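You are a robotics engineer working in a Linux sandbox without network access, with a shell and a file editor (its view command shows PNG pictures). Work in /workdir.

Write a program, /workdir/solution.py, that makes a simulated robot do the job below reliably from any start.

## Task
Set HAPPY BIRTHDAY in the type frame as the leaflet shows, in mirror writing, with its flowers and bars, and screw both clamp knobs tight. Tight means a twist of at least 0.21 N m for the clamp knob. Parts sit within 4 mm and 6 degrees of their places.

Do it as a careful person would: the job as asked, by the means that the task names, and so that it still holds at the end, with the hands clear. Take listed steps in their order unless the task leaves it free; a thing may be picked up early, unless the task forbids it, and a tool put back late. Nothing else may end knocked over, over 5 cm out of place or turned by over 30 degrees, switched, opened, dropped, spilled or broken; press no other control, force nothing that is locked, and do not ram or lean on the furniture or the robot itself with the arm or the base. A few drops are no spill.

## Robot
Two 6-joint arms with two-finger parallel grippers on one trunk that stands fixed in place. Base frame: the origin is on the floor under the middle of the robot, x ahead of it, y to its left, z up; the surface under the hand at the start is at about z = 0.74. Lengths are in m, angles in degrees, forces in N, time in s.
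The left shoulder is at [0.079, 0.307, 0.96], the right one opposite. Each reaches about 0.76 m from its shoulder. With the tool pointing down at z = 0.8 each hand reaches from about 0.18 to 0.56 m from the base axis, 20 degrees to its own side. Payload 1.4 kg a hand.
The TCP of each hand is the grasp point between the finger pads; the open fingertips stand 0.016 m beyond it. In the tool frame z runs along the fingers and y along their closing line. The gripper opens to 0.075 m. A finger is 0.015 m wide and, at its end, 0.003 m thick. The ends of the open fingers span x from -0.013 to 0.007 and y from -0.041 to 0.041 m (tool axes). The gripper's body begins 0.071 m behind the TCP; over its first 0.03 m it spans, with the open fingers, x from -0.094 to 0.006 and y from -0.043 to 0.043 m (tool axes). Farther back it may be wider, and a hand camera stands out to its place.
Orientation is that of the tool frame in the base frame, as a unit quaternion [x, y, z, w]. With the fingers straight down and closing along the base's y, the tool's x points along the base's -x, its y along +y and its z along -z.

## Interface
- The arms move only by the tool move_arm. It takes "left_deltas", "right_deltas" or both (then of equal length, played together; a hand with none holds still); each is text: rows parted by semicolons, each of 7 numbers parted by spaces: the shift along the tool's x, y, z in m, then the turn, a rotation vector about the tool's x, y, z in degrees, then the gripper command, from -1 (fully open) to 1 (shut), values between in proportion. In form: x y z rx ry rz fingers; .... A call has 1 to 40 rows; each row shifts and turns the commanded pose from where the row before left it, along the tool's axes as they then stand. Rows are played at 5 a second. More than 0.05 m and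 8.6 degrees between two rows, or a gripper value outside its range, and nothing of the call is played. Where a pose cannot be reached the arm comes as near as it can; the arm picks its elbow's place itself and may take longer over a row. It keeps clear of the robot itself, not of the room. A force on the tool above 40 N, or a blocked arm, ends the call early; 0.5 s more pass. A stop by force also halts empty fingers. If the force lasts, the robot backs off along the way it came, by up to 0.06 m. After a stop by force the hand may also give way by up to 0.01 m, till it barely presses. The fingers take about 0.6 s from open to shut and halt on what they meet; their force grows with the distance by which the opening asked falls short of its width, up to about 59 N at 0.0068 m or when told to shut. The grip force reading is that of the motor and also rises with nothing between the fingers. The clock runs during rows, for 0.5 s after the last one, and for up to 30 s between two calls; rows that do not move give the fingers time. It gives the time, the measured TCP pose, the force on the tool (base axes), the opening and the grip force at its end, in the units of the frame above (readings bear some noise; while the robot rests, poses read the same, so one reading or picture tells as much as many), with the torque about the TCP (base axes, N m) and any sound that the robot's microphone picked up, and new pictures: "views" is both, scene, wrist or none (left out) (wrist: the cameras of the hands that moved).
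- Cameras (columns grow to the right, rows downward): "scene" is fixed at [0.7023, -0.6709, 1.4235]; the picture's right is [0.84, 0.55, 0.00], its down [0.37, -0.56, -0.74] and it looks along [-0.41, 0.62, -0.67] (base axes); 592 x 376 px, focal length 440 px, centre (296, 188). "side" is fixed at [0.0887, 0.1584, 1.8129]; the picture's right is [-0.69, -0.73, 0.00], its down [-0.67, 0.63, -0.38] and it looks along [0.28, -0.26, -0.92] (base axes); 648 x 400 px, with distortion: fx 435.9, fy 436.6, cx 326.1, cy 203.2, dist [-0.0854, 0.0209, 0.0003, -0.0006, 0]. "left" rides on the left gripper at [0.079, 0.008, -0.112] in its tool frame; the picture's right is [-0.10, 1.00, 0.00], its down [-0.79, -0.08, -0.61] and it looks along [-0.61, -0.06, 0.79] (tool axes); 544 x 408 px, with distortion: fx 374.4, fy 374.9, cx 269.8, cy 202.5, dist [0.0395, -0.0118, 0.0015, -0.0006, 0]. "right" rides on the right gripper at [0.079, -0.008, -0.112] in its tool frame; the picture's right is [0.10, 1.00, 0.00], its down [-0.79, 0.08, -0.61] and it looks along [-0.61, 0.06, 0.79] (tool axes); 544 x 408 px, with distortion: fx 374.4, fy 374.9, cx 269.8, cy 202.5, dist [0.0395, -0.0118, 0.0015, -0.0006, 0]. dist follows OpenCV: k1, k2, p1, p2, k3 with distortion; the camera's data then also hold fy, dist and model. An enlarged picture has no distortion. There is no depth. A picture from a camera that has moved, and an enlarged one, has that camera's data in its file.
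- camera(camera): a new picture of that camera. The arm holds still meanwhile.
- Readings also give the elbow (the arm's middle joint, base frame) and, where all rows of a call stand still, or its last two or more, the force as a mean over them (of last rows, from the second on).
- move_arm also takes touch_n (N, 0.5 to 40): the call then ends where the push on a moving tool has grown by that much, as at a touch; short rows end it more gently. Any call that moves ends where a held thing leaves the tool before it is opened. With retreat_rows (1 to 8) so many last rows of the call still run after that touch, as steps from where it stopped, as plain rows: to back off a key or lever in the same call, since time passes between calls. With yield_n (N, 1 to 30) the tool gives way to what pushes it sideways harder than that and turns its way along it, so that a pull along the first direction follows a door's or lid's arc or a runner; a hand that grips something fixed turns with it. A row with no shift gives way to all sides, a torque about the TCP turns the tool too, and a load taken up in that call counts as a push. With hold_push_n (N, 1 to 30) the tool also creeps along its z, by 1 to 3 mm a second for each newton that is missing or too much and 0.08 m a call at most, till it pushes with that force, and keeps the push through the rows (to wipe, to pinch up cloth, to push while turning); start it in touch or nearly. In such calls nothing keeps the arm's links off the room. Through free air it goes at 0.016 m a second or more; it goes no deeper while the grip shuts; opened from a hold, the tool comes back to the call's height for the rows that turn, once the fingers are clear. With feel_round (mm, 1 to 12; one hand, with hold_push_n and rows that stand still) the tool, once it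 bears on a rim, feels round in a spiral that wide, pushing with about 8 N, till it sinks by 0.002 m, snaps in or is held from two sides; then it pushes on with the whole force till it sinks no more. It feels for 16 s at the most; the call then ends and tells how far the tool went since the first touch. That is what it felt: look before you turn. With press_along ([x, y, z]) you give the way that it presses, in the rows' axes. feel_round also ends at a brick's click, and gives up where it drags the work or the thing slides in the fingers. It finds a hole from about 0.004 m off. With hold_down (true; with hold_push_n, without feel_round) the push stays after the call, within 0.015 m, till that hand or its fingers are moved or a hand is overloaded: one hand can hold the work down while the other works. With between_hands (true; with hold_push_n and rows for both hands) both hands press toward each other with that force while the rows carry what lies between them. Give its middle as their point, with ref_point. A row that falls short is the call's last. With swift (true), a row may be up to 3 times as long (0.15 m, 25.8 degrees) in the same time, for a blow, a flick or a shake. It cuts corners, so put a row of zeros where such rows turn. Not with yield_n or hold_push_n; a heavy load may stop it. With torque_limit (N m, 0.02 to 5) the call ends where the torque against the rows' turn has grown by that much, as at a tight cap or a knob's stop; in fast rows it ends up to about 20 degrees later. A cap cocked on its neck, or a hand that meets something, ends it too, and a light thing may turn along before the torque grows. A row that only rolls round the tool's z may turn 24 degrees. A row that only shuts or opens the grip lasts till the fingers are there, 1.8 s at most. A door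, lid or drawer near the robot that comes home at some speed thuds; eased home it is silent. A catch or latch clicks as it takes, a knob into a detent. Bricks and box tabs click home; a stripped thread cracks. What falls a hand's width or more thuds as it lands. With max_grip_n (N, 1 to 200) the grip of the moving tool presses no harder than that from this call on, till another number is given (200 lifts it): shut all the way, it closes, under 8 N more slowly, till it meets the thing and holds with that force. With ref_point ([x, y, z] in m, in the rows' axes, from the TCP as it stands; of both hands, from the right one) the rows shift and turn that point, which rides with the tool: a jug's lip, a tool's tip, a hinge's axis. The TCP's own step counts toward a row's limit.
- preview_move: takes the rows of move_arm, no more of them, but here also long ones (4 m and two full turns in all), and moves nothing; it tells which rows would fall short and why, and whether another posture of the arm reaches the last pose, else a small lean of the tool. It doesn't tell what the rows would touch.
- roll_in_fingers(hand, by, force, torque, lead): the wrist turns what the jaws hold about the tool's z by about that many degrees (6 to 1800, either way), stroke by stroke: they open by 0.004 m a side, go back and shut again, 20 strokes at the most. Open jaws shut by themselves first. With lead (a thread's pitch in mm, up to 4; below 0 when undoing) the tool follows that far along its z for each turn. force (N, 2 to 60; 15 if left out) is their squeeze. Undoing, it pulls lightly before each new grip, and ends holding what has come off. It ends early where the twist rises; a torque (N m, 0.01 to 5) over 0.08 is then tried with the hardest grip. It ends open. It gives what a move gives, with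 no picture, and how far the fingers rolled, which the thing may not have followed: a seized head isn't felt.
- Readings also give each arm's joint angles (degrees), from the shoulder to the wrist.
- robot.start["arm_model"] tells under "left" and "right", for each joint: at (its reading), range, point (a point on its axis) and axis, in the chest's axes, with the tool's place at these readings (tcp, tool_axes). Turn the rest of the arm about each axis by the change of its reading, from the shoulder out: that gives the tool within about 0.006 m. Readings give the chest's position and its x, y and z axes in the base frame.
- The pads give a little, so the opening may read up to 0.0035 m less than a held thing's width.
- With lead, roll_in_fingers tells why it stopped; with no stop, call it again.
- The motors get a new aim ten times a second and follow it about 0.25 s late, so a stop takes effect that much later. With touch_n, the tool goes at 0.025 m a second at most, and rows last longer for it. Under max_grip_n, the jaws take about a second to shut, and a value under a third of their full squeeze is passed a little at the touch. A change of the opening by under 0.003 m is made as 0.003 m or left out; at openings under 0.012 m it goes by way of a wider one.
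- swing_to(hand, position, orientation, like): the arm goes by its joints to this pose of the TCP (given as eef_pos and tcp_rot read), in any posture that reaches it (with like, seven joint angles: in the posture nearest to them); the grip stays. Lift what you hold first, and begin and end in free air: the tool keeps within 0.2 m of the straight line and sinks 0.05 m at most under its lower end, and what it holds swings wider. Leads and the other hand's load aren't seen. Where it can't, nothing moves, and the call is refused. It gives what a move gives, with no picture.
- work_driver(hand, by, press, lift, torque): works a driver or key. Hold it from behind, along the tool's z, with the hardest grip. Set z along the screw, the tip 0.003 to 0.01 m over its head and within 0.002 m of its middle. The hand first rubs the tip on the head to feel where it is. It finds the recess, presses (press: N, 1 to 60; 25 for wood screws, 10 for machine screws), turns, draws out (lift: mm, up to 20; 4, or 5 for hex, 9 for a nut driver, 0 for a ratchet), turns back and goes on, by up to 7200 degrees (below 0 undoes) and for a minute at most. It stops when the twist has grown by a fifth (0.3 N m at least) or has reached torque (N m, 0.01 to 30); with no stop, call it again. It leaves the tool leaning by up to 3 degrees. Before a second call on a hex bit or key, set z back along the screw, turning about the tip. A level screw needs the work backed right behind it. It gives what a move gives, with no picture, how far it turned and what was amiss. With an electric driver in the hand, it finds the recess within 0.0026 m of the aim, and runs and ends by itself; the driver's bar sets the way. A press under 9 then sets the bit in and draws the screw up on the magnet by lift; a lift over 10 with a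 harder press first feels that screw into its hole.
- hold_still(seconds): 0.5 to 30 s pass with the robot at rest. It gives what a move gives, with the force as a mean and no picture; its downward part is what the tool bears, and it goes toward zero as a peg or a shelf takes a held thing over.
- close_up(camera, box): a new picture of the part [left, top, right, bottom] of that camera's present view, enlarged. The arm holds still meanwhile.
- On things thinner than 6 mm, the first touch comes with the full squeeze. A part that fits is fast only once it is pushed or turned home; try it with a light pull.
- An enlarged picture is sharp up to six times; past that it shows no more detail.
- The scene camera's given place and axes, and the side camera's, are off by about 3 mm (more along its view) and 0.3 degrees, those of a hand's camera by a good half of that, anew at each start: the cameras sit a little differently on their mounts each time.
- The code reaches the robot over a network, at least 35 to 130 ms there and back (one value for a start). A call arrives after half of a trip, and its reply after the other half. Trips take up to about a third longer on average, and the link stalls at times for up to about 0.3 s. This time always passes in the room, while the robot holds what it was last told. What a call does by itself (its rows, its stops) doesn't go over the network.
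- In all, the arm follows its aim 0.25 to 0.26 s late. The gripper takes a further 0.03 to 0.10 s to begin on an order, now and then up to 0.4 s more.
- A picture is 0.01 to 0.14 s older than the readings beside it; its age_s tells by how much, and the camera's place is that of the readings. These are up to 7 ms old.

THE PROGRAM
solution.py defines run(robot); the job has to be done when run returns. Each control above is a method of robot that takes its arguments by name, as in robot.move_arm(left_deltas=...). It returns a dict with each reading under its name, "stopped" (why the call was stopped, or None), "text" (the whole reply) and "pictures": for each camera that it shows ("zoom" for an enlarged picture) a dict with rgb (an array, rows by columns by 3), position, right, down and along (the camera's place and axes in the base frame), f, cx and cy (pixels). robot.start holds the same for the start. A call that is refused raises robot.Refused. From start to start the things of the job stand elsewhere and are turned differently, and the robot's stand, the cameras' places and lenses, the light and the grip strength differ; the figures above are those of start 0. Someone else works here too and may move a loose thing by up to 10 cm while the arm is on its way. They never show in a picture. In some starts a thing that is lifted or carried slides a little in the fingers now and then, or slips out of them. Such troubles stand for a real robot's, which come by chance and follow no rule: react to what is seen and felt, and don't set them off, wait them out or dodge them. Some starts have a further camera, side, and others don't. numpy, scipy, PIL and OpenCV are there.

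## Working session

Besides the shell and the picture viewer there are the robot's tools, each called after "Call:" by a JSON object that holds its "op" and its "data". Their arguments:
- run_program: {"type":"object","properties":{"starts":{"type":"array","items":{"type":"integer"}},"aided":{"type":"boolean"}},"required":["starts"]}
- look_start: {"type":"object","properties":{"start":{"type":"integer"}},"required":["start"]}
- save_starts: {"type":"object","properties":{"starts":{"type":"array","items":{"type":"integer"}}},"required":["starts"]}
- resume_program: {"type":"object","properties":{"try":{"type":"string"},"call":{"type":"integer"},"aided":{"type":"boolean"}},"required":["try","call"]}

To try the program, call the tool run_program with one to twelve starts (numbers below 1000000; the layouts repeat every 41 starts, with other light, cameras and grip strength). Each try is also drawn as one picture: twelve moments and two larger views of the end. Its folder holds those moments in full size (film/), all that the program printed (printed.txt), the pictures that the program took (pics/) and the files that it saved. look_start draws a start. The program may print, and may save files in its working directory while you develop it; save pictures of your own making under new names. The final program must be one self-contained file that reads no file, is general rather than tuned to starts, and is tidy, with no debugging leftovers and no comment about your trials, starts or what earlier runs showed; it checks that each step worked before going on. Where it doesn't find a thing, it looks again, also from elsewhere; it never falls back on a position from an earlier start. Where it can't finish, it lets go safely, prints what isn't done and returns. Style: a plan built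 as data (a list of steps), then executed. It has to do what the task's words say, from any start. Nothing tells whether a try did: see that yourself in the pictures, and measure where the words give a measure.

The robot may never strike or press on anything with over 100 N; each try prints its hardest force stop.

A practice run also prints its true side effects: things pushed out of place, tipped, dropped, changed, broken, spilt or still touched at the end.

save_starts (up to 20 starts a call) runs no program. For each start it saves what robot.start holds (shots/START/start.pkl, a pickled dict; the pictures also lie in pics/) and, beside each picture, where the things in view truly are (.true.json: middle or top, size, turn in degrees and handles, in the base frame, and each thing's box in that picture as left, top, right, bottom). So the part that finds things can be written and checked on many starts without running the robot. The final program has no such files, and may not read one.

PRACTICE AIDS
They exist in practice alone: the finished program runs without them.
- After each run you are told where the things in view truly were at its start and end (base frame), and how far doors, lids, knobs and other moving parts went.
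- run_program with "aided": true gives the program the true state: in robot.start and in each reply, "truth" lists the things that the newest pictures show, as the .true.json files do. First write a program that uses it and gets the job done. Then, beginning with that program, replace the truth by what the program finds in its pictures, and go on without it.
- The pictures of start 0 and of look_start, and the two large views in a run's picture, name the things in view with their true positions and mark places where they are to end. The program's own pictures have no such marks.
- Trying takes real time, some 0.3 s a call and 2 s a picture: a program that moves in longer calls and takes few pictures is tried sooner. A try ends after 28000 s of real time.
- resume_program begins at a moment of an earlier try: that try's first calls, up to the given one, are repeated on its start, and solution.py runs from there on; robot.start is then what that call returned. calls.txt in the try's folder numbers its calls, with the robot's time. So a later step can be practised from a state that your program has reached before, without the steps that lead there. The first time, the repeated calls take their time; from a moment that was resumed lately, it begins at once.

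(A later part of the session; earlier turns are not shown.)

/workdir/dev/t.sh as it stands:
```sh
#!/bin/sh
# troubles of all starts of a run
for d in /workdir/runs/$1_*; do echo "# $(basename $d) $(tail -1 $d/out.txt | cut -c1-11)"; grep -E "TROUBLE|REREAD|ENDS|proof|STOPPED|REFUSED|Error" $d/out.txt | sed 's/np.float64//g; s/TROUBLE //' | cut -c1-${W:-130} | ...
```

```bash
cd /workdir; cat src/f_plan.py
```

```text
# ---------------------------------------------------------------- choosing a grip and a way in

TIP = np.array([0.001, 0, FINGERTIP])
FINGER_BODY = Solids.around(FINGER[:8], FINGER[4:])
RELAY_COST, SWITCH_COST, TURN_COST = 7, 1, 25


@dataclass
class Grip:
    """The tool's pose in a thing's own axes, and the thing's width between the fingers.

    A rough grip may turn the thing against the pads, and only serves to take it to a better place on the table.
    """
    T: np.ndarray
    width: float
    cost: float
    rough: bool = False


@dataclass
class Seat:
    """Where a thing goes, in the frame's axes: poses in free air, poses in touch, and how it lies when let go.

    The fingers open by release each, and then shove it that far toward the far rail.
    """
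    clear: list
    touch: list
    home: np.ndarray
    release: float
    axis: np.ndarray = None
    shove: float = 0.0
    stud: bool = False


@dataclass
class Stroke:
    """The shut fingers of a hand, turned as T, go from start to end, aiming lower by press; that moves a thing by way."""
    cost: float
    hand: str = None
    T: np.ndarray = None
    start: np.ndarray = None
    end: np.ndarray = None
    way: np.ndarray = None
    press: float = 0.0


@dataclass
class Move:
    """A thing at T is taken to a seat, or, with none, to wherever its grasp then allows."""
    cost: float
    thing: Thing
    T: np.ndarray
    hand: str
    grip: Grip
    seat: Seat
    opening: float = None


def distrust(tool, failed, width=20 * DEG):
    """A cost for turning the hand much as it was in these poses, in which it failed."""
    return sum(5 * np.exp(-(offset(tool, T)[3:] ** 2).sum() / width ** 2) for T in failed)


def gripping_faces(kind):
    """For each way to close on an upright thing: the turn, the width, places along it (mm) and the fingertips' height."""
    if kind == 'knob':
        return [(yaw * DEG, 2 * KNOB_RADIUS, [0], KNOB_HEAD + 2 * MM) for yaw in range(0, 180, 15)]
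    if kind == 'clamp':
        return [(0, HANDLE[1], [0], CLAMP[2] + 6 * MM), (np.pi / 2, HANDLE[0], [0], CLAMP[2] + 5 * MM)]
    if kind == 'bar':
        return [(0, BAR[1], [0, -20, 20, -40, 40], 7 * MM)]
    return [(0, DEPTH, [0, -2, -4], WOOD - 9.5 * MM), (np.pi / 2, WIDTH[kind], [0], WOOD - 11 * MM)]


def exact_grips(kind):
    slide = 20 if kind == 'bar' else 3
    return [Grip(downward([x * MM, 0, z], yaw + back, lean * DEG) @ shift(-TIP), width, ((lean - 12) / 25) ** 2 + (x / slide) ** 2 / 2)
            for yaw, width, places, z in gripping_faces(kind) for x, back, lean in itertools.product(places, (0, np.pi), range(-10, 45, 10))]


def pinch_lines(kind):
    """The ways across a thing that is not round, however it lies: the line, the width and its middle."""
    middle = SHAPES[kind].middle
    if kind == 'clamp':
        return ([(axis, HANDLE @ axis, (CLAMP[2] + HANDLE[2] / 2) * Z) for axis in (X, Y)]
                + [(axis, CLAMP @ axis, [x, 0, CLAMP[2] / 2]) for axis in (Y, Z) for x in (-0.025, 0.025)])
    if kind == 'bar':
        return [(axis, BAR @ axis, middle + x * X) for axis in (Y, Z) for x in (0, -0.035, 0.035)]
    return [(X, WIDTH[kind], middle), (Y, DEPTH, middle), (Z, RELIEF, middle)]


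def squared(grasp, kind, width):
    """A rough grasp once the pads have turned the thing flat against them; the opening tells which faces they hold."""
    line = grasp[1, :3]
    level = unit(line * [1, 1, 0])
    options = [(level, width)] if kind == 'knob' else [(axis * np.copysign(1, axis @ line), across) for axis, across, _ in pinch_lines(kind)]
    if kind in WIDTH:
        options.append((level, np.hypot(WIDTH[kind], DEPTH) - 2 * MM))
    axis, _ = min(options, key=lambda option: abs(option[1] - width - MM) / (8 * MM) - option[0] @ line)
    spin = np.cross(grasp[:3, :3] @ axis, Y)
    return turn(unit(spin + 1e-12) * np.arccos(min(1, axis @ line)), TIP) @ grasp


def rough_grips(kind):
    faces = [(*face, 0) for face in gripping_faces(kind)]
    skews, tilts = [0] if kind == 'knob' else [0, -8, 8, -16, 16], [0, -12, 12]
    if kind in WIDTH:
        faces = [(yaw, width, [0, 6 - (WIDTH[kind] + DEPTH - width) / 2 / MM], z, 0) for yaw, width, _, z, _ in faces]
        faces += [(s * np.arctan2(WIDTH[kind], DEPTH), np.hypot(WIDTH[kind], DEPTH), [0], WOOD - 9 * MM, 2) for s in (-1, 1)]
        faces += [(0, DEPTH, [0], WOOD - 4.5 * MM, 3)]
    elif kind != 'knob':
        width = (BAR if kind == 'bar' else CLAMP)[1]
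        faces += [(0, width, [-66, -52, 52, 66] + [-32, 32] * (kind == 'clamp'), 8 * MM, 0)]
        skews, tilts = [0, -4, 4], [0, -10, 10, -20, 20, -28, 28]
    options = []
    for yaw, width, places, z, cost in faces:
        for x, back, skewed, tilt, lean in itertools.product(places, (0, 180), skews, tilts, [*range(-35, 45, 7), 46, 50]):
            past = 6 * np.sin(lean * DEG) * (kind == 'knob')
            T = (flat(0, 0, yaw + back * DEG, z + max(0, abs(tilt) - 12) * 0.15 * MM) @ flat((x + past) * MM, 0, skewed * DEG, 0)
                 @ turn(tilt * DEG * X) @ downward(np.zeros(3), 0, lean * DEG))
            awry = (skewed / 12) ** 2 + (tilt / 9) ** 2 + abs(x) / 4 if kind in WIDTH else (skewed / 3) ** 2 + (tilt / 12) ** 2 + abs(x) / 30
            options.append(Grip(T @ shift(-TIP), width + 0.2 * MM * (abs(skewed) + abs(tilt)), cost + awry + (lean / 40) ** 2, True))
    return options


def any_grips(thing):
    """Grips for a thing that lies anyhow, in groups that differ only in how deep the fingers reach."""
    R, groups = thing.T[:3, :3], []
    if thing.kind == 'knob':
        level = np.arctan2(R[2, 1], R[2, 0]) + np.pi / 2
        lines = [(rot((level + a * DEG) * Z)[:, 0], 2 * KNOB_RADIUS, (KNOB_HEAD + KNOB_TOP) / 2 * Z) for a in range(0, 180, 45)]
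    else:
        lines = pinch_lines(thing.kind)
    for (axis, width, centre), sign, lean in itertools.product(lines, (1, -1), (-36, -28, -15, 0, 15, 30, 40, 46, 52)):
        if abs(R[2] @ axis) < 0.72:
            down = unit(axis * (R[2] @ axis) - R[2])
            T = pose(np.c_[np.cross(sign * axis, down), sign * axis, down], centre) @ turn(-lean * DEG * Y)
            groups.append([Grip(T @ shift(depth * MM * Z - TIP), width, cost + (lean / 50) ** 2, True)
                           for depth, cost in ((4, 0), (1, 1), (-2.5, 4), (-6, 9))])
    return groups


GRIPS = {kind: exact_grips(kind) for kind in STOCK}


def block_seat(x, y, gap, height, shove):
    """A block goes in tipped back, so that the far finger clears the bar, and slides up to its right neighbour."""
    home = flat(x - 1.5 * MM, y, -np.pi / 2, BED)
    tipped = turn(-20 * DEG * Y, home[:3, 3] - DEPTH / 2 * X) @ home
    clear, touch = [(0, gap, 24 * MM), (0, gap, height)], [(0, -3 * MM, height), (0, -2.5 * MM, -MM)]
    return Seat(*[[shift(p) @ tipped for p in points] for points in (clear, touch)], shift(1.5 * MM * X) @ home, 7 * MM, X, shove)


def bar_seat(x, gap, shove):
    """A bar goes in right end first, slides up to the side rail and is levelled."""
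    home = flat(x - gap, 0, np.pi / 2, BED)
    corner = home[:3, 3] - [BAR[1] / 2, INSIDE[1] - 1 * MM, 0]
    clear, touch = [(0, 5, 24, 5), (0, 5, 3, 5)], [(0, -4, 2, 5), (0, -3.5, -1, 0)]
    return Seat(*[[shift(np.array(p[:3]) * MM) @ turn(p[3] * DEG * X, corner) @ turn(-15 * DEG * Y, corner) @ home for p in points]
                  for points in (clear, touch)], shift(gap * bool(shove) * X) @ home, 3.5 * MM, X, shove)


def clamp_seat(x):
    """The clamp bar is slid up level to the type, above the studs' posts, then goes down like a spacing bar."""
    home = flat(x, 0, np.pi / 2, BED)
    corner = home[:3, 3] - [0, INSIDE[1] - 1 * MM, 0]
    back = (STUDS[0, 0] + 2.3 * MM - x + CLAMP[1] / 2) / 2 / MM
    clear = [(back, 5, 30, 0), (back, 5, 17, 0)]
    touch = [(3.5, 5, 16, 0), (2, 5, -0.5, 4.8), (1.5, -5, 0, 4.8), (1.5, -4.5, -2, 0)]
    return Seat(*[[shift(np.array(p[:3]) * MM) @ turn(p[3] * DEG * X, corner) @ home for p in points] for points in (clear, touch)],
                home, 3 * MM)


def knob_seat(stud, yaw=0.0):
    """A knob is brought over its stud and pressed lightly onto it."""
    top = flat(*stud, yaw, STUD_TOP)
    return Seat([shift(z * MM * Z) @ top for z in (10, 3)], [shift(-8 * MM * Z) @ top], shift(-3 * MM * Z) @ top, 6 * MM, stud=True)


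def table_seat(home, held=None):
    """A place on the table; the thing may be let go tilted, as held, to drop back on its face."""
    held = home if held is None else held
    return Seat([shift(10 * MM * Z) @ held], [shift(-1.5 * MM * Z) @ held], home, 6 * MM)


class Planner:
    def __init__(self, world):
        self.world, self.failed_grips, self.failed_spots = world, [], []

    def awkwardness(self, points):
        """How far these points lie outside the part of the table where the hands work well."""
        hemmed = np.maximum(0, 0.075 - self.world.easel.gap(points * [1, 1, 0] + (TABLE + 0.07) * Z))
        return np.maximum(0, remoteness(points) - 0.55) + np.maximum(0, 0.28 - points[:, 0]) + hemmed

    def crowding(self, tools, openings, thing):
        """A cost for the hand's nearness to anything but this thing at these poses."""
        world, gap = self.world, 1.0
        centre = tools[-1][:3, 3]
        room = world.solids([thing], centre, 0.2)
        corners = np.vstack([apply(t.T, t.shape.corners) for t in world.things if t is not thing])
        corners = corners[np.linalg.norm(corners - centre, axis=1) < 0.08]
        for T, opening in itertools.product(tools, openings):
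            points = apply(T, hand_points(opening))
            body = points[:len(HAND_POINTS)]
            local = apply(inv(T), corners)
            local[:, 1] = abs(local[:, 1]) - opening / 2
            gap = min(gap, room.gap(points).min(), points[:, 2].min() - TABLE, body[:, 2].min() - TABLE - 0.008,
                      room.gap(body).min() - 0.005, FINGER_BODY.gap(local).min(initial=1))
        return np.inf if gap < -2 * MM else (max(0, 3.5 * MM - gap) / (1.5 * MM)) ** 2

    def taking(self, T, grip, thing):
        """The cost of the hand's way down to a thing at T, and how wide it opens for that."""
        tools = [raised(T @ grip.T, z) for z in (0.02, 0.01, 0)]
        options, shut = [], self.crowding(tools[2:], [grip.width], thing)
        for spare, cost in ((0.018, 0), (0.011, 2), (0.007, 6)):
            if not options or min(options)[0] > cost:
                options.append((max(shut, self.crowding(tools, [grip.width + spare], thing)) + cost, grip.width + spare))
        return min(options)

    def putting(self, seat, grip, thing):
        frame = self.world.frame.T
        last = seat.touch[-1]
        rest = pose(last[:3, :3], last[:3, 3] + (seat.home[:3, 3] - last[:3, 3]) * [0, 1, 0] + MM * Z)
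        return max(self.crowding([frame @ T @ grip.T for T in seat.clear], [grip.width], thing),
                   self.crowding([frame @ rest @ grip.T], [grip.width, grip.width + 2 * seat.release], thing))

    def reach(self, hand, poses, options):
        """Strain of the arm for each of the thing's poses (first axes) and grips (last axis), there and above."""
        tools = poses[..., None, :, :] @ np.array([grip.T for grip in options])
        return np.maximum(self.world.strain(hand, tools), self.world.strain(hand, raised(tools, 0.03)))

    def swivel(self, hand, stud, tool):
        """The longest clockwise turn, from one heading to another, of a knob on this stud with the tool so placed on it."""
        yaws = np.arange(360, -360, -4) * DEG
        poses = self.world.frame.T @ np.array([flat(*stud, yaw, POST_TOP + 8 * MM) for yaw in yaws])
        costs = self.reach(hand, poses, [Grip(tool, 0, 0)])[:, 0]
        run = max((list(run) for free, run in itertools.groupby(range(len(yaws)), lambda k: costs[k] < 4) if free), key=len, default=[0])
        return yaws[run[0]], yaws[run[-1]]

    def final_grips(self, hand, thing, seat):
        """The cost of each grip for bringing the thing into its seat with this hand."""
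        options, frame = GRIPS[thing.kind], self.world.frame.T
        if seat.stud:
            leans = {round(grip.T[2, 0], 3): grip.T for grip in options}
            sweeps = {lean: -np.diff(self.swivel(hand, seat.home[:2, 3], T))[0] for lean, T in leans.items()}
            return np.array([20 / sweep + 4 * abs(grip.T[2, 0]) if (sweep := sweeps[round(grip.T[2, 0], 3)]) > 1 else np.inf for grip in options])
        costs = 2 * self.reach(hand, frame @ np.array(seat.clear + seat.touch), options).max(0)
        for k, grip in enumerate(options):
            if seat.axis is not None and abs((seat.home @ grip.T)[:3, 1] @ seat.axis) < 0.9:
                costs[k] = np.inf
            if np.isfinite(costs[k]):
                costs[k] += grip.cost + self.putting(seat, grip, thing) + distrust(grip.T, self.failed_grips, 12 * DEG)
        return costs

    def seat_cost(self, kind, seat):
        return min(self.final_grips(hand, Thing(kind, None), seat).min() for hand in SIDE)

    def free_spots(self, thing):
        """Poses on the table, among the other things, with room around them."""
        world = self.world
        area = ConvexHull([t.T[:2, 3] for t in world.things] + world.found_at).equations
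        spots = grid(np.arange(0.2, 0.7, 0.025), np.arange(-0.5, 0.55, 0.025), [TABLE])
        spots = spots[(spots[:, :2] @ area[:, :2].T + area[:, 2]).max(1) < -0.005]
        for spot in self.failed_spots[-4:]:
            spots = spots[np.linalg.norm(spots - spot, axis=1) > 0.07]
        room = world.solids([thing])
        gaps = room.gap(spots + 4 * MM * Z)
        poses = np.array([flat(x, y, yaw) for (x, y, _), yaw in
                          itertools.product(spots[gaps >= min(0.036, np.percentile(gaps, 90))], np.arange(0, 360, 30) * DEG)])
        if thing.shape.radius > 0.05:
            gaps = np.array([room.gap(apply(T, np.linspace([-0.085, 0, 0.004], [0.085, 0, 0.004], 9))).min() for T in poses])
            poses = poses[gaps >= min(0.024, np.percentile(gaps, 98))]
        return poses

    def relays(self, thing, T, hand, options, spots, onward):
        """Moves of a thing at T to one of these spots, from each of which it costs onward to go on."""
        costs = self.reach(hand, T, options) + [grip.cost for grip in options]
        moves = []
        for k in np.flatnonzero(np.isfinite(costs)):
            totals = costs[k] + onward + self.reach(hand, spots, [options[k]])[:, 0] + 4 * np.linalg.norm(spots[:, :3, 3] - T[:3, 3], axis=1)
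            moves += [Move(RELAY_COST + totals[i], thing, T, hand, options[k], table_seat(self.world.in_frame(spots[i])))
                      for i in np.argsort(totals)[:12:4] if np.isfinite(totals[i])]
        return moves

    def plan(self, things, seat, busy):
        """The best next move for one of these things: into the seat, or to a place on the table that suits it better."""
        kind = things[0].kind
        final = {hand: self.final_grips(hand, things[0], seat) + SWITCH_COST * (hand != busy) for hand in SIDE}
        options, moves = GRIPS[kind], []
        starts = [(thing, thing.T @ turn(yaw * Z)) for thing in things for yaw in (0, np.pi)[:1 + (kind in TWO_WAYS)]]
        for (thing, T), hand in itertools.product(starts, SIDE):
            costs = self.reach(hand, T, options) + final[hand]
            moves += [Move(cost, thing, T, hand, grip, seat) for cost, grip in zip(costs, options) if np.isfinite(cost)]
        best, least = self.cheapest(moves, seat), min(costs.min() for costs in final.values())
        if best is None or best.cost > RELAY_COST + least:
            spots = self.free_spots(things[0])
            onward = np.min([(self.reach(hand, spots, options) + final[hand]).min(1) for hand in SIDE], 0)
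            moves = [move for (thing, T), hand in itertools.product(starts, SIDE) for move in self.relays(thing, T, hand, options, spots, onward)]
            best = self.cheapest(moves, seat, best)
        if best is None or best.cost > 3 * RELAY_COST + least:
            best = self.cheapest([move for thing in things for move in self.rough_moves(thing, 2.5 * RELAY_COST + least)], seat, best)
        return best

    def rough_moves(self, thing, onward=0.0):
        options, moves = rough_grips(thing.kind), []
        for hand in SIDE:
            costs = self.reach(hand, thing.T, options) + [grip.cost for grip in options]
            moves += [Move(costs[k] + onward, thing, thing.T, hand, options[k], None) for k in np.argsort(costs)[:200] if np.isfinite(costs[k])]
        return moves

    def set_downs(self, thing, hand, grip, spots, here):
        """Seats on the table for a thing in this grip, with their costs: the nearer to upright it comes to lie, the cheaper."""
        seats, kind = [], thing.kind
        bother = 4 * np.linalg.norm(spots[:, :3, 3] - here, axis=1) + 200 * self.awkwardness(spots[:, :3, 3])
        for rank, R in attitudes(kind):
            tilts = [a * R @ grip.T[:3, 1] for a in (0, -12, 12, -22, 22)] + [a * X for a in (-38, 38) if kind == 'bar' and not rank]
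            for tilt in tilts:
                held = lying(kind, rot(tilt * DEG) @ R)
                tool = held @ grip.T
                if tool[2, 2] < -0.55 and apply(tool, HAND_POINTS)[:, 2].min() > 0.01:
                    costs = self.reach(hand, spots @ held, [grip])[:, 0] + bother + TURN_COST * rank + tilt @ tilt / 11 ** 2
                    seats += [(costs[i], table_seat(self.world.in_frame(spots[i]) @ lying(kind, R), self.world.in_frame(spots[i]) @ held))
                              for i in np.argsort(costs)[:20:4] if np.isfinite(costs[i])]
        return seats

    def righting(self, thing):
        """The best move to bring a fallen thing to the table, upright or nearer to it."""
        moves, spots = [], self.free_spots(thing)
        for group, hand in itertools.product(any_grips(thing), SIDE):
            costs = self.reach(hand, thing.T, group) + [grip.cost for grip in group]
            totals = [cost + self.taking(thing.T, grip, thing)[0] if np.isfinite(cost) else cost for cost, grip in zip(costs, group)]
            k = np.argmin(totals)
            if np.isfinite(totals[k]):
                moves += [Move(costs[k] + cost, thing, thing.T, hand, group[k], seat)
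                          for cost, seat in self.set_downs(thing, hand, group[k], spots, thing.middle)]
        return self.cheapest(moves, None)

    def cheapest(self, moves, seat, best=None):
        """The best of these moves once the room for the hand is reckoned in."""
        for move in sorted(moves, key=lambda move: move.cost):
            if best is not None and move.cost > best.cost:
                break
            extra, move.opening = self.taking(move.T, move.grip, move.thing)
            extra += distrust(move.T @ move.grip.T, move.thing.failures[1:])
            relay = move.seat is not None and move.seat is not seat and np.isfinite(extra)
            move.cost += extra + (self.putting(move.seat, move.grip, move.thing) if relay else 0)
            if move.cost < (best.cost if best else np.inf):
                best = move
        return best

    def takeable(self, thing):
        """The least cost of gripping a thing where it lies."""
        options = GRIPS[thing.kind]
        moves = [Move(cost, thing, thing.T, hand, grip, None) for hand in SIDE
                 for cost, grip in zip(self.reach(hand, thing.T, options), options) if np.isfinite(cost)]
        return getattr(self.cheapest(moves, None), 'cost', np.inf)

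    def best_stroke(self, strokes, touched):
        """The best of these strokes once the room for the hand is reckoned in."""
        best, at_start = Stroke(np.inf), {}
        for stroke in sorted(strokes, key=lambda stroke: stroke.cost):
            key = stroke.T.tobytes()
            if stroke.cost < best.cost and key not in at_start:
                at_start[key] = self.crowding([shift(stroke.start + z * Z) @ stroke.T for z in (0.015, 0)], [0], touched)
            stroke.cost += at_start.get(key, 0)
            if touched and stroke.cost < best.cost:
                stroke.cost += distrust(stroke.T, touched.failures[1:])
                stroke.cost += self.crowding([shift(share * stroke.end - 2 * MM * Z) @ stroke.T for share in (0.5, 1)], [0], touched)
            best = min(best, stroke, key=lambda stroke: stroke.cost)
        return best

    def stroke_strain(self, hand, turns, *places):
        """The arm's greatest strain with each of these turns at these places."""
        tools = np.array([turns] * len(places))
        for stack, place in zip(tools, places):
            stack[:, :3, 3] += place
        return self.world.strain(hand, tools).max(0)

    def pushing(self, start, end):
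        way = unit(end - start)
        turns = np.array([turn(-tilt * np.cross(Z, way)) @ downward(np.zeros(3), np.arctan2(way[1], way[0]) + yaw, lean) @ shift(-TIP)
                          for tilt, yaw, lean in grid([10, 20, 30, 40], [-90, 0, 90, 180], range(-10, 45, 10)) * DEG])
        return self.best_stroke([Stroke(cost + 3 * (1 + T[2, 2]), hand, T, start, end) for hand in SIDE
                                 for cost, T in zip(self.stroke_strain(hand, turns, start, end, start + 0.025 * Z), turns)], None)

    def free_ways(self, thing):
        """For each direction in which a thing can slide to a handier place: the way, and a cost that falls with the gain."""
        room, paper, ways = self.world.solids([thing]), KDTree(self.world.paper), []
        rim = apply(thing.T, thing.shape.edges[:, :3]) * [1, 1, 0] + (TABLE + 3 * MM) * Z
        least = min(4 * MM, room.gap(rim).min() - MM)
        for yaw in np.arange(0, 360, 10) * DEG:
            steps = np.arange(1, 7)[:, None] * 7 * MM * rot(yaw * Z)[:, 0]
            free = np.array(list(itertools.takewhile(lambda way: room.gap(rim + way).min() > least, steps))).reshape(-1, 3)
            gains = self.awkwardness(thing.middle[None]) - self.awkwardness(thing.middle + free)
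            shoves = np.cumsum([paper.query(rim + way)[0].min() < 7 * MM for way in free])
            costs = [200 * max(0, 0.02 - room.gap(rim + way).min()) + 4 * shove - 400 * gain for way, shove, gain in zip(free, shoves, gains)]
            ways += [(way, cost) for way, cost, gain in zip(free, costs, gains) if cost == min(costs) and gain > 8 * MM]
        return ways

    def hooks(self, thing, yaw):
        """Poses of the shut hand, reaching along this heading, in which its fingertips lie just over a thing's far rim."""
        ahead, fingers = rot(yaw * Z)[:, 0], hand_points(0)[len(HAND_POINTS):]
        column = thing.middle + np.arange(40)[:, None] * MM * Z
        line = column[thing.solids.gap(column) < 0][-2] + np.arange(90)[:, None] * MM * ahead
        rim, heights, poses = line[thing.solids.gap(line) < 0][-1], np.arange(-10, 16)[:, None, None] * MM * Z, []
        for lean, roll in grid([30, 40, 46, 50, 54, 57, 60, 63, 66], [0, -45, 45, -75, 75, -90, 90]) * DEG:
            T = downward(rim, yaw, lean) @ turn(roll * Z) @ shift(-TIP)
            T = shift((4 * MM - ((apply(T, fingers[fingers[:, 2] > FINGERTIP - MM]) - rim) @ ahead).min()) * ahead) @ T
            points = apply(T, fingers[fingers[:, 2] > -0.03]) + heights
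            free = (thing.solids.gap(points.reshape(-1, 3)).reshape(len(heights), -1).min(1) > 0) & (points[..., 2].min(1) > TABLE + 5 * MM)
            poses += [shift(height) @ T for height in heights[free][:1, 0]]
        return np.array([T for T in poses if apply(T, HAND_POINTS)[:, 2].min() > TABLE + 8 * MM]).reshape(-1, 4, 4)

    def drawing(self, thing):
        """The best stroke to draw a thing to a handier place by leaning on its far rim, without tipping it."""
        strokes, ways, extents = [], self.free_ways(thing), np.ptp(thing.shape.corners, axis=0)
        tall, press = abs(thing.T[2, :3]) @ extents, (12 + 8 * WEIGHT.get(thing.kind, 0)) * MM
        for hand, aside in itertools.product(SIDE, np.arange(-40, 41, 10) * DEG):
            out = thing.middle - shoulder(hand)
            yaw = np.arctan2(out[1], out[0]) + aside
            turns = self.hooks(thing, yaw) if np.hypot(*out[:2]) < 0.77 else ()
            for way, gain in ways if len(turns) else ():
                askew = np.arccos(np.clip(-unit(way) @ rot(yaw * Z)[:, 0], -1, 1)) / (25 * DEG)
                tipping = 1.5 * (tall * abs(unit(way) @ thing.T[:3, :3]) / extents).max() ** 6
                start, end = 2 * MM * Z, way + 5 * MM * unit(way)
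                costs = self.stroke_strain(hand, turns, start, end, 0.03 * Z) + gain + askew ** 2 + tipping
                strokes += [Stroke(cost, hand, T, start, end, way, press) for cost, T in zip(costs, turns) if np.isfinite(cost) and askew < 2.5]
        return self.best_stroke(strokes, thing)
```

Call:
{"op": "run_program", "data": {"starts": [51,41,43,46,47,50,52,54]}}

```text
start 51: the program ran to its end; ended at 3318 s after 1608 calls; force stops 0; side effects: none; picture: runs/041_start51/film.png
truly, at the start (base frame, m): flower type block middle [0.381, -0.015, 0.752], turned -29.0 degrees; letter h type block middle [0.531, -0.376, 0.752], turned -72.0 degrees; letter a type block middle [0.582, 0.427, 0.752], turned 142.0 degrees; letter p type block middle [0.457, 0.213, 0.752], turned -172.0 degrees; letter p type block middle [0.433, -0.324, 0.752], turned 164.0 degrees; letter y type block middle [0.649, 0.389, 0.752], turned 166.0 degrees; flower type block middle [0.404, 0.066, 0.752], turned -125.0 degrees; letter b type block middle [0.486, 0.398, 0.752], turned 119.0 degrees; letter i type block middle [0.454, -0.111, 0.752], turned 42.0 degrees; letter r type block middle [0.719, -0.014, 0.752], turned 161.0 degrees; letter t type block middle [0.515, -0.23, 0.752], turned 161.0 degrees; letter h type block middle [0.534, 0.234, 0.752], turned -175.0 degrees; letter d type block middle [0.464, -0.395, 0.752], turned 122.0 degrees; letter a type block middle [0.452, 0.344, 0.752], turned -94.0 degrees; letter y type block middle [0.446, -0.266, 0.752], turned -114.0 degrees; spacing bar middle [0.614, 0.22, 0.747], turned -82.0 degrees
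truly, at the end (base frame, m): flower type block middle [0.597, -0.068, 0.758], turned 90.0 degrees; letter h type block middle [0.598, -0.044, 0.758], turned 90.0 degrees; letter a type block middle [0.582, 0.427, 0.752], turned 142.0 degrees; letter p type block middle [0.604, 0.02, 0.758], turned -90.0 degrees; letter p type block middle [0.595, 0.001, 0.758], turned -90.0 degrees; letter y type block middle [0.649, 0.389, 0.752], turned 166.0 degrees; flower type block middle [0.415, 0.101, 0.755], turned 91.0 degrees; letter b type block middle [0.486, 0.398, 0.752], turned 119.0 degrees; letter i type block middle [0.454, -0.111, 0.752], turned 42.0 degrees; letter r type block middle [0.567, -0.171, 0.752], turned 149.0 degrees; letter t type block middle [0.515, -0.23, 0.752], turned 161.0 degrees; letter h type block middle [0.534, 0.234, 0.752], turned -175.0 degrees; letter d type block middle [0.464, -0.395, 0.752], turned 122.0 degrees; letter a type block middle [0.606, -0.021, 0.758], turned -90.0 degrees; letter y type block middle [0.594, 0.042, 0.758], turned -90.0 degrees; spacing bar middle [0.63, 0.0, 0.753], turned -88.0 degrees
Stopped: the * does not come upright. Not done: set * of *HAPPY*; lay spacing bar 2; close up the first row; s
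2899 s

start 41: the program ran to its end; ended at 1382 s after 737 calls; force stops 0; side effects: none; picture: runs/041_start41/film.png
truly, at the start (base frame, m): flower type block middle [0.366, -0.27, 0.752], turned 138.0 degrees; letter h type block middle [0.481, -0.194, 0.752], turned 160.0 degrees; letter a type block middle [0.508, 0.114, 0.752], turned -83.0 degrees; letter p type block middle [0.243, -0.402, 0.752], turned -32.0 degrees; letter p type block middle [0.561, -0.317, 0.752], turned -135.0 degrees; letter y type block middle [0.298, 0.448, 0.752], turned 130.0 degrees; flower type block middle [0.3, -0.166, 0.752], turned 49.0 degrees; letter b type block middle [0.348, 0.222, 0.752], turned -44.0 degrees; letter i type block middle [0.492, -0.008, 0.752], turned -1.0 degrees; letter r type block middle [0.232, -0.007, 0.752], turned 32.0 degrees; letter t type block middle [0.173, -0.117, 0.752], turned -76.0 degrees; letter h type block middle [0.372, 0.129, 0.752], turned 95.0 degrees; letter d type block middle [0.291, -0.255, 0.752], turned -22.0 degrees; letter a type block middle [0.42, 0.377, 0.752], turned -107.0 degrees; letter y type block middle [0.525, -0.133, 0.752], turned 178.0 degrees; spacing bar middle [0.222, 0.146, 0.747], turned -128.0 degrees
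truly, at the end (base frame, m): flower type block middle [0.408, 0.068, 0.758], turned -90.0 degrees; letter h type block middle [0.408, -0.044, 0.758], turned -90.0 degrees; letter a type block middle [0.408, -0.021, 0.758], turned -90.0 degrees; letter p type block middle [0.408, 0.02, 0.758], turned -90.0 degrees; letter p type block middle [0.408, 0.001, 0.758], turned -90.0 degrees; letter y type block middle [0.36, 0.069, 0.758], turned -90.0 degrees; flower type block middle [0.408, -0.068, 0.758], turned 90.0 degrees; letter b type block middle [0.36, -0.072, 0.758], turned -90.0 degrees; letter i type block middle [0.36, -0.056, 0.758], turned -90.0 degrees; letter r type block middle [0.36, -0.039, 0.758], turned -90.0 degrees; letter t type block middle [0.36, -0.019, 0.758], turned -90.0 degrees; letter h type block middle [0.36, 0.001, 0.758], turned 90.0 degrees; letter d type block middle [0.36, 0.022, 0.758], turned -90.0 degrees; letter a type block middle [0.36, 0.045, 0.758], turned -90.0 degrees; letter y type block middle [0.408, 0.041, 0.758], turned -90.0 degrees; spacing bar middle [0.384, 0.0, 0.753], turned 90.0 degrees
The type is set and both knobs are tight.
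1390 s

start 43: the program ran to its end; ended at 1385 s after 779 calls; force stops 0; side effects: none; picture: runs/041_start43/film.png
truly, at the start (base frame, m): flower type block middle [0.442, -0.133, 0.752], turned 43.0 degrees; letter h type block middle [0.306, -0.03, 0.752], turned 94.0 degrees; letter a type block middle [0.305, 0.177, 0.752], turned -176.0 degrees; letter p type block middle [0.302, 0.118, 0.752], turned -26.0 degrees; letter p type block middle [0.589, -0.068, 0.752], turned -1.0 degrees; letter y type block middle [0.348, 0.092, 0.752], turned -79.0 degrees; flower type block middle [0.409, 0.383, 0.752], turned -73.0 degrees; letter b type block middle [0.372, 0.248, 0.752], turned 170.0 degrees; letter i type block middle [0.401, -0.061, 0.752], turned 24.0 degrees; letter r type block middle [0.249, 0.159, 0.752], turned 177.0 degrees; letter t type block middle [0.281, 0.03, 0.752], turned 114.0 degrees; letter h type block middle [0.412, 0.319, 0.752], turned 165.0 degrees; letter d type block middle [0.52, -0.169, 0.752], turned 163.0 degrees; letter a type block middle [0.608, 0.39, 0.752], turned -56.0 degrees; letter y type block middle [0.506, -0.091, 0.752], turned -24.0 degrees; spacing bar middle [0.516, 0.451, 0.747], turned -175.0 degrees
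truly, at the end (base frame, m): flower type block middle [0.508, 0.168, 0.758], turned 90.0 degrees; letter h type block middle [0.508, 0.056, 0.758], turned 90.0 degrees; letter a type block middle [0.46, 0.145, 0.758], turned -90.0 degrees; letter p type block middle [0.508, 0.101, 0.758], turned -90.0 degrees; letter p type block middle [0.508, 0.12, 0.758], turned -90.0 degrees; letter y type block middle [0.508, 0.141, 0.758], turned -90.0 degrees; flower type block middle [0.508, 0.032, 0.758], turned 90.0 degrees; letter b type block middle [0.46, 0.028, 0.758], turned -90.0 degrees; letter i type block middle [0.46, 0.044, 0.758], turned -90.0 degrees; letter r type block middle [0.46, 0.061, 0.758], turned -90.0 degrees; letter t type block middle [0.46, 0.081, 0.758], turned -90.0 degrees; letter h type block middle [0.46, 0.101, 0.758], turned 90.0 degrees; letter d type block middle [0.46, 0.122, 0.758], turned -90.0 degrees; letter a type block middle [0.508, 0.079, 0.758], turned -90.0 degrees; letter y type block middle [0.46, 0.168, 0.758], turned -90.0 degrees; spacing bar middle [0.484, 0.1, 0.753], turned 90.0 degrees
The type is set and both knobs are tight.
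1342 s

start 46: the program ran to its end; ended at 1291 s after 704 calls; force stops 0; side effects: none; picture: runs/041_start46/film.png
truly, at the start (base frame, m): flower type block middle [0.228, -0.063, 0.752], turned 136.0 degrees; letter h type block middle [0.33, -0.26, 0.752], turned 66.0 degrees; letter a type block middle [0.274, 0.018, 0.752], turned -131.0 degrees; letter p type block middle [0.278, 0.179, 0.752], turned -55.0 degrees; letter p type block middle [0.331, -0.32, 0.752], turned -130.0 degrees; letter y type block middle [0.252, 0.099, 0.752], turned 5.0 degrees; flower type block middle [0.481, 0.233, 0.752], turned -8.0 degrees; letter b type block middle [0.574, 0.148, 0.752], turned 157.0 degrees; letter i type block middle [0.285, -0.042, 0.752], turned 123.0 degrees; letter r type block middle [0.302, 0.45, 0.752], turned 37.0 degrees; letter t type block middle [0.264, -0.2, 0.752], turned -110.0 degrees; letter h type block middle [0.447, 0.299, 0.752], turned 50.0 degrees; letter d type block middle [0.391, -0.239, 0.752], turned -57.0 degrees; letter a type block middle [0.539, -0.054, 0.752], turned -91.0 degrees; letter y type block middle [0.362, -0.138, 0.752], turned -146.0 degrees; spacing bar middle [0.524, 0.27, 0.747], turned -89.0 degrees
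truly, at the end (base frame, m): flower type block middle [0.458, 0.118, 0.758], turned 90.0 degrees; letter h type block middle [0.41, 0.051, 0.758], turned 90.0 degrees; letter a type block middle [0.41, 0.095, 0.758], turned -90.0 degrees; letter p type block middle [0.458, 0.07, 0.758], turned -90.0 degrees; letter p type block middle [0.458, 0.051, 0.758], turned -90.0 degrees; letter y type block middle [0.458, 0.091, 0.758], turned -90.0 degrees; flower type block middle [0.458, -0.018, 0.758], turned -90.0 degrees; letter b type block middle [0.41, -0.022, 0.758], turned -90.0 degrees; letter i type block middle [0.41, -0.006, 0.758], turned 90.0 degrees; letter r type block middle [0.41, 0.011, 0.758], turned -90.0 degrees; letter t type block middle [0.41, 0.031, 0.758], turned -90.0 degrees; letter h type block middle [0.458, 0.006, 0.758], turned -90.0 degrees; letter d type block middle [0.41, 0.072, 0.758], turned -90.0 degrees; letter a type block middle [0.458, 0.029, 0.758], turned -90.0 degrees; letter y type block middle [0.41, 0.119, 0.758], turned -90.0 degrees; spacing bar middle [0.482, 0.05, 0.753], turned -90.0 degrees
The type is set and both knobs are tight.
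1275 s

start 47: the program ran to its end; ended at 1432 s after 792 calls; force stops 0; side effects: none; picture: runs/041_start47/film.png
truly, at the start (base frame, m): flower type block middle [0.565, -0.027, 0.752], turned 86.0 degrees; letter h type block middle [0.204, -0.195, 0.752], turned 88.0 degrees; letter a type block middle [0.346, 0.314, 0.752], turned -146.0 degrees; letter p type block middle [0.292, -0.387, 0.752], turned 179.0 degrees; letter p type block middle [0.313, -0.289, 0.752], turned 122.0 degrees; letter y type block middle [0.399, 0.372, 0.752], turned 94.0 degrees; flower type block middle [0.367, 0.224, 0.752], turned 63.0 degrees; letter b type block middle [0.238, 0.27, 0.752], turned -169.0 degrees; letter i type block middle [0.267, -0.037, 0.752], turned 158.0 degrees; letter r type block middle [0.592, 0.36, 0.752], turned 171.0 degrees; letter t type block middle [0.229, 0.021, 0.752], turned -48.0 degrees; letter h type block middle [0.286, 0.331, 0.752], turned 0.0 degrees; letter d type block middle [0.409, -0.163, 0.752], turned 52.0 degrees; letter a type block middle [0.283, 0.085, 0.752], turned 26.0 degrees; letter y type block middle [0.556, 0.093, 0.752], turned 11.0 degrees; spacing bar middle [0.498, 0.21, 0.747], turned -86.0 degrees
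truly, at the end (base frame, m): flower type block middle [0.458, -0.068, 0.758], turned 90.0 degrees; letter h type block middle [0.41, 0.001, 0.758], turned -90.0 degrees; letter a type block middle [0.41, 0.045, 0.758], turned -90.0 degrees; letter p type block middle [0.458, 0.02, 0.758], turned -90.0 degrees; letter p type block middle [0.458, 0.001, 0.758], turned -90.0 degrees; letter y type block middle [0.458, 0.041, 0.758], turned -90.0 degrees; flower type block middle [0.458, 0.066, 0.758], turned -90.0 degrees; letter b type block middle [0.41, -0.072, 0.758], turned -90.0 degrees; letter i type block middle [0.41, -0.056, 0.758], turned -90.0 degrees; letter r type block middle [0.41, -0.039, 0.758], turned -90.0 degrees; letter t type block middle [0.41, -0.019, 0.758], turned -90.0 degrees; letter h type block middle [0.458, -0.044, 0.758], turned -90.0 degrees; letter d type block middle [0.41, 0.022, 0.758], turned -90.0 degrees; letter a type block middle [0.458, -0.021, 0.758], turned -90.0 degrees; letter y type block middle [0.41, 0.068, 0.758], turned -90.0 degrees; spacing bar middle [0.482, 0.0, 0.753], turned -90.0 degrees
The type is set and both knobs are tight.
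1378 s

start 50: the program ran to its end; ended at 1408 s after 768 calls; force stops 0; side effects: none; picture: runs/041_start50/film.png
truly, at the start (base frame, m): flower type block middle [0.356, -0.202, 0.752], turned -76.0 degrees; letter h type block middle [0.367, -0.159, 0.752], turned 90.0 degrees; letter a type block middle [0.309, 0.229, 0.752], turned 70.0 degrees; letter p type block middle [0.26, -0.288, 0.752], turned 81.0 degrees; letter p type block middle [0.303, -0.326, 0.752], turned 98.0 degrees; letter y type block middle [0.559, 0.097, 0.752], turned -108.0 degrees; flower type block middle [0.229, 0.346, 0.752], turned 54.0 degrees; letter b type block middle [0.275, -0.035, 0.752], turned 63.0 degrees; letter i type block middle [0.527, -0.136, 0.752], turned 43.0 degrees; letter r type block middle [0.35, 0.385, 0.752], turned 109.0 degrees; letter t type block middle [0.229, -0.355, 0.752], turned -24.0 degrees; letter h type block middle [0.347, 0.16, 0.752], turned -51.0 degrees; letter d type block middle [0.549, -0.277, 0.752], turned -86.0 degrees; letter a type block middle [0.605, 0.306, 0.752], turned -79.0 degrees; letter y type block middle [0.234, -0.114, 0.752], turned 135.0 degrees; spacing bar middle [0.46, 0.29, 0.747], turned -84.0 degrees
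truly, at the end (base frame, m): flower type block middle [0.458, -0.068, 0.758], turned 90.0 degrees; letter h type block middle [0.458, -0.044, 0.758], turned 90.0 degrees; letter a type block middle [0.458, -0.021, 0.758], turned -90.0 degrees; letter p type block middle [0.458, 0.02, 0.758], turned -90.0 degrees; letter p type block middle [0.458, 0.001, 0.758], turned -90.0 degrees; letter y type block middle [0.41, 0.068, 0.758], turned -90.0 degrees; flower type block middle [0.458, 0.067, 0.758], turned -90.0 degrees; letter b type block middle [0.41, -0.072, 0.758], turned -90.0 degrees; letter i type block middle [0.41, -0.056, 0.758], turned 90.0 degrees; letter r type block middle [0.41, -0.039, 0.758], turned -90.0 degrees; letter t type block middle [0.41, -0.019, 0.758], turned -90.0 degrees; letter h type block middle [0.41, 0.001, 0.758], turned -90.0 degrees; letter d type block middle [0.41, 0.022, 0.758], turned -90.0 degrees; letter a type block middle [0.41, 0.045, 0.758], turned -90.0 degrees; letter y type block middle [0.458, 0.041, 0.758], turned -90.0 degrees; spacing bar middle [0.482, 0.0, 0.753], turned -90.0 degrees
The type is set and both knobs are tight.
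1437 s

start 52: the program ran to its end; ended at 1368 s after 776 calls; force stops 0; side effects: none; picture: runs/041_start52/film.png
truly, at the start (base frame, m): flower type block middle [0.395, -0.053, 0.752], turned 85.0 degrees; letter h type block middle [0.351, -0.315, 0.752], turned 27.0 degrees; letter a type block middle [0.493, 0.278, 0.752], turned -36.0 degrees; letter p type block middle [0.393, -0.184, 0.752], turned -144.0 degrees; letter p type block middle [0.252, 0.019, 0.752], turned -116.0 degrees; letter y type block middle [0.281, 0.28, 0.752], turned 51.0 degrees; flower type block middle [0.336, 0.343, 0.752], turned -167.0 degrees; letter b type block middle [0.271, 0.106, 0.752], turned 13.0 degrees; letter i type block middle [0.451, -0.06, 0.752], turned -32.0 degrees; letter r type block middle [0.495, 0.357, 0.752], turned -177.0 degrees; letter t type block middle [0.266, -0.204, 0.752], turned -31.0 degrees; letter d type block middle [0.326, -0.136, 0.752], turned -78.0 degrees; letter a type block middle [0.572, 0.235, 0.752], turned 156.0 degrees; letter y type block middle [0.577, -0.039, 0.752], turned -178.0 degrees; spacing bar middle [0.484, 0.503, 0.747], turned -106.0 degrees; spacing bar middle [0.286, 0.445, 0.747], turned -145.0 degrees
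truly, at the end (base frame, m): flower type block middle [0.458, 0.166, 0.758], turned 90.0 degrees; letter h type block middle [0.458, 0.057, 0.758], turned 90.0 degrees; letter a type block middle [0.458, 0.08, 0.758], turned -90.0 degrees; letter p type block middle [0.458, 0.101, 0.758], turned -90.0 degrees; letter p type block middle [0.458, 0.12, 0.758], turned -90.0 degrees; letter y type block middle [0.458, 0.141, 0.758], turned -90.0 degrees; flower type block middle [0.458, 0.032, 0.758], turned 90.0 degrees; letter b type block middle [0.41, 0.028, 0.758], turned -90.0 degrees; letter i type block middle [0.41, 0.044, 0.758], turned -90.0 degrees; letter r type block middle [0.41, 0.061, 0.758], turned -90.0 degrees; letter t type block middle [0.41, 0.081, 0.758], turned -90.0 degrees; letter h type block middle [0.41, 0.101, 0.758], turned 90.0 degrees; letter d type block middle [0.41, 0.122, 0.758], turned -90.0 degrees; letter a type block middle [0.41, 0.145, 0.758], turned -90.0 degrees; letter y type block middle [0.41, 0.17, 0.758], turned -90.0 degrees; spacing bar middle [0.482, 0.1, 0.753], turned 90.0 degrees
The type is set and both knobs are tight.
1376 s

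start 54: the program ran to its end; ended at 1389 s after 768 calls; force stops 0; side effects: none; picture: runs/041_start54/film.png
truly, at the start (base frame, m): flower type block middle [0.596, 0.131, 0.752], turned -32.0 degrees; letter h type block middle [0.283, 0.072, 0.752], turned -79.0 degrees; letter a type block middle [0.296, 0.178, 0.752], turned 41.0 degrees; letter p type block middle [0.347, -0.077, 0.752], turned 99.0 degrees; letter p type block middle [0.402, -0.228, 0.752], turned -48.0 degrees; letter y type block middle [0.597, 0.204, 0.752], turned -157.0 degrees; flower type block middle [0.399, 0.439, 0.752], turned 155.0 degrees; letter b type block middle [0.46, 0.547, 0.752], turned -98.0 degrees; letter i type block middle [0.343, -0.136, 0.752], turned -139.0 degrees; letter r type block middle [0.357, 0.377, 0.752], turned 71.0 degrees; letter t type block middle [0.59, -0.262, 0.752], turned 162.0 degrees; letter h type block middle [0.338, 0.04, 0.752], turned 173.0 degrees; letter d type block middle [0.663, -0.178, 0.752], turned 29.0 degrees; letter a type block middle [0.278, 0.482, 0.752], turned 38.0 degrees; letter y type block middle [0.576, -0.008, 0.752], turned 80.0 degrees; spacing bar middle [0.6, 0.525, 0.747], turned -64.0 degrees
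truly, at the end (base frame, m): flower type block middle [0.508, 0.216, 0.758], turned -90.0 degrees; letter h type block middle [0.508, 0.106, 0.758], turned -90.0 degrees; letter a type block middle [0.508, 0.129, 0.758], turned -90.0 degrees; letter p type block middle [0.508, 0.17, 0.758], turned -90.0 degrees; letter p type block middle [0.508, 0.151, 0.758], turned -90.0 degrees; letter y type block middle [0.508, 0.191, 0.758], turned -90.0 degrees; flower type block middle [0.508, 0.082, 0.758], turned 90.0 degrees; letter b type block middle [0.46, 0.078, 0.758], turned -90.0 degrees; letter i type block middle [0.46, 0.094, 0.758], turned -90.0 degrees; letter r type block middle [0.46, 0.111, 0.758], turned -90.0 degrees; letter t type block middle [0.46, 0.131, 0.758], turned -90.0 degrees; letter h type block middle [0.46, 0.151, 0.758], turned 90.0 degrees; letter d type block middle [0.46, 0.172, 0.758], turned -90.0 degrees; letter a type block middle [0.46, 0.195, 0.758], turned -90.0 degrees; letter y type block middle [0.46, 0.218, 0.758], turned -90.0 degrees; spacing bar middle [0.532, 0.15, 0.753], turned 90.0 degrees
The type is set and both knobs are tight.
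1386 s
```

```bash
cd /workdir; N=40 sh dev/t.sh 041
```

```text
# 041_start41  734  1374 
 734  1374 proof [('*', (-0.2), (2.2), (-0.1))] []
# 041_start43  776  1379 
 776  1379 proof [('clamp', (-2.2), (-0.8), (1.0)), ('*', (-0.1), (2.1), (0.1))] []
# 041_start46  701  1284 
 109   211 set A of *HAPPY* the A is not where it was 
 701  1284 proof [('*', (0.3), (2.5), (-0.1))] []
# 041_start47  789  1426 
  76   158 set * of *HAPPY* the * is not where it was 
 789  1426 proof [] []
# 041_start50  765  1401 
 761  1393 proof [('I', (4.5), (0.1), (-0.5))] []
 761  1393 check the forme the I is not in its place 
 765  1401 proof [('I', (2.9), (0.2), (-0.2))] []
# 041_start51 1603  3309 
 542  1021 set * of *HAPPY* the * is not where it was 
 555  1042 STOPPED move_arm stopped in row 22 (left hand): the held thing left the tool; the commanded pose is now the measured on
 555  1042 set * of *HAPPY* the * slipped from the fingers 
 758  1450 set * of *HAPPY* the * does not come upright 
 965  1862 set * of *HAPPY* the * does not come upright 
1180  2328 set * of *HAPPY* the * does not come upright 
1390  2812 set * of *HAPPY* the * does not come upright 
1603  3309 set * of *HAPPY* the * does not come upright 
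# 041_start52  773  1362 
  35    74 lay spacing bar 1 the bar is not where it was 
 773  1362 proof [('Y', (0.1), (2.1), (-0.1))] []
# 041_start54  765  1382 
 765  1382 proof [] []
```

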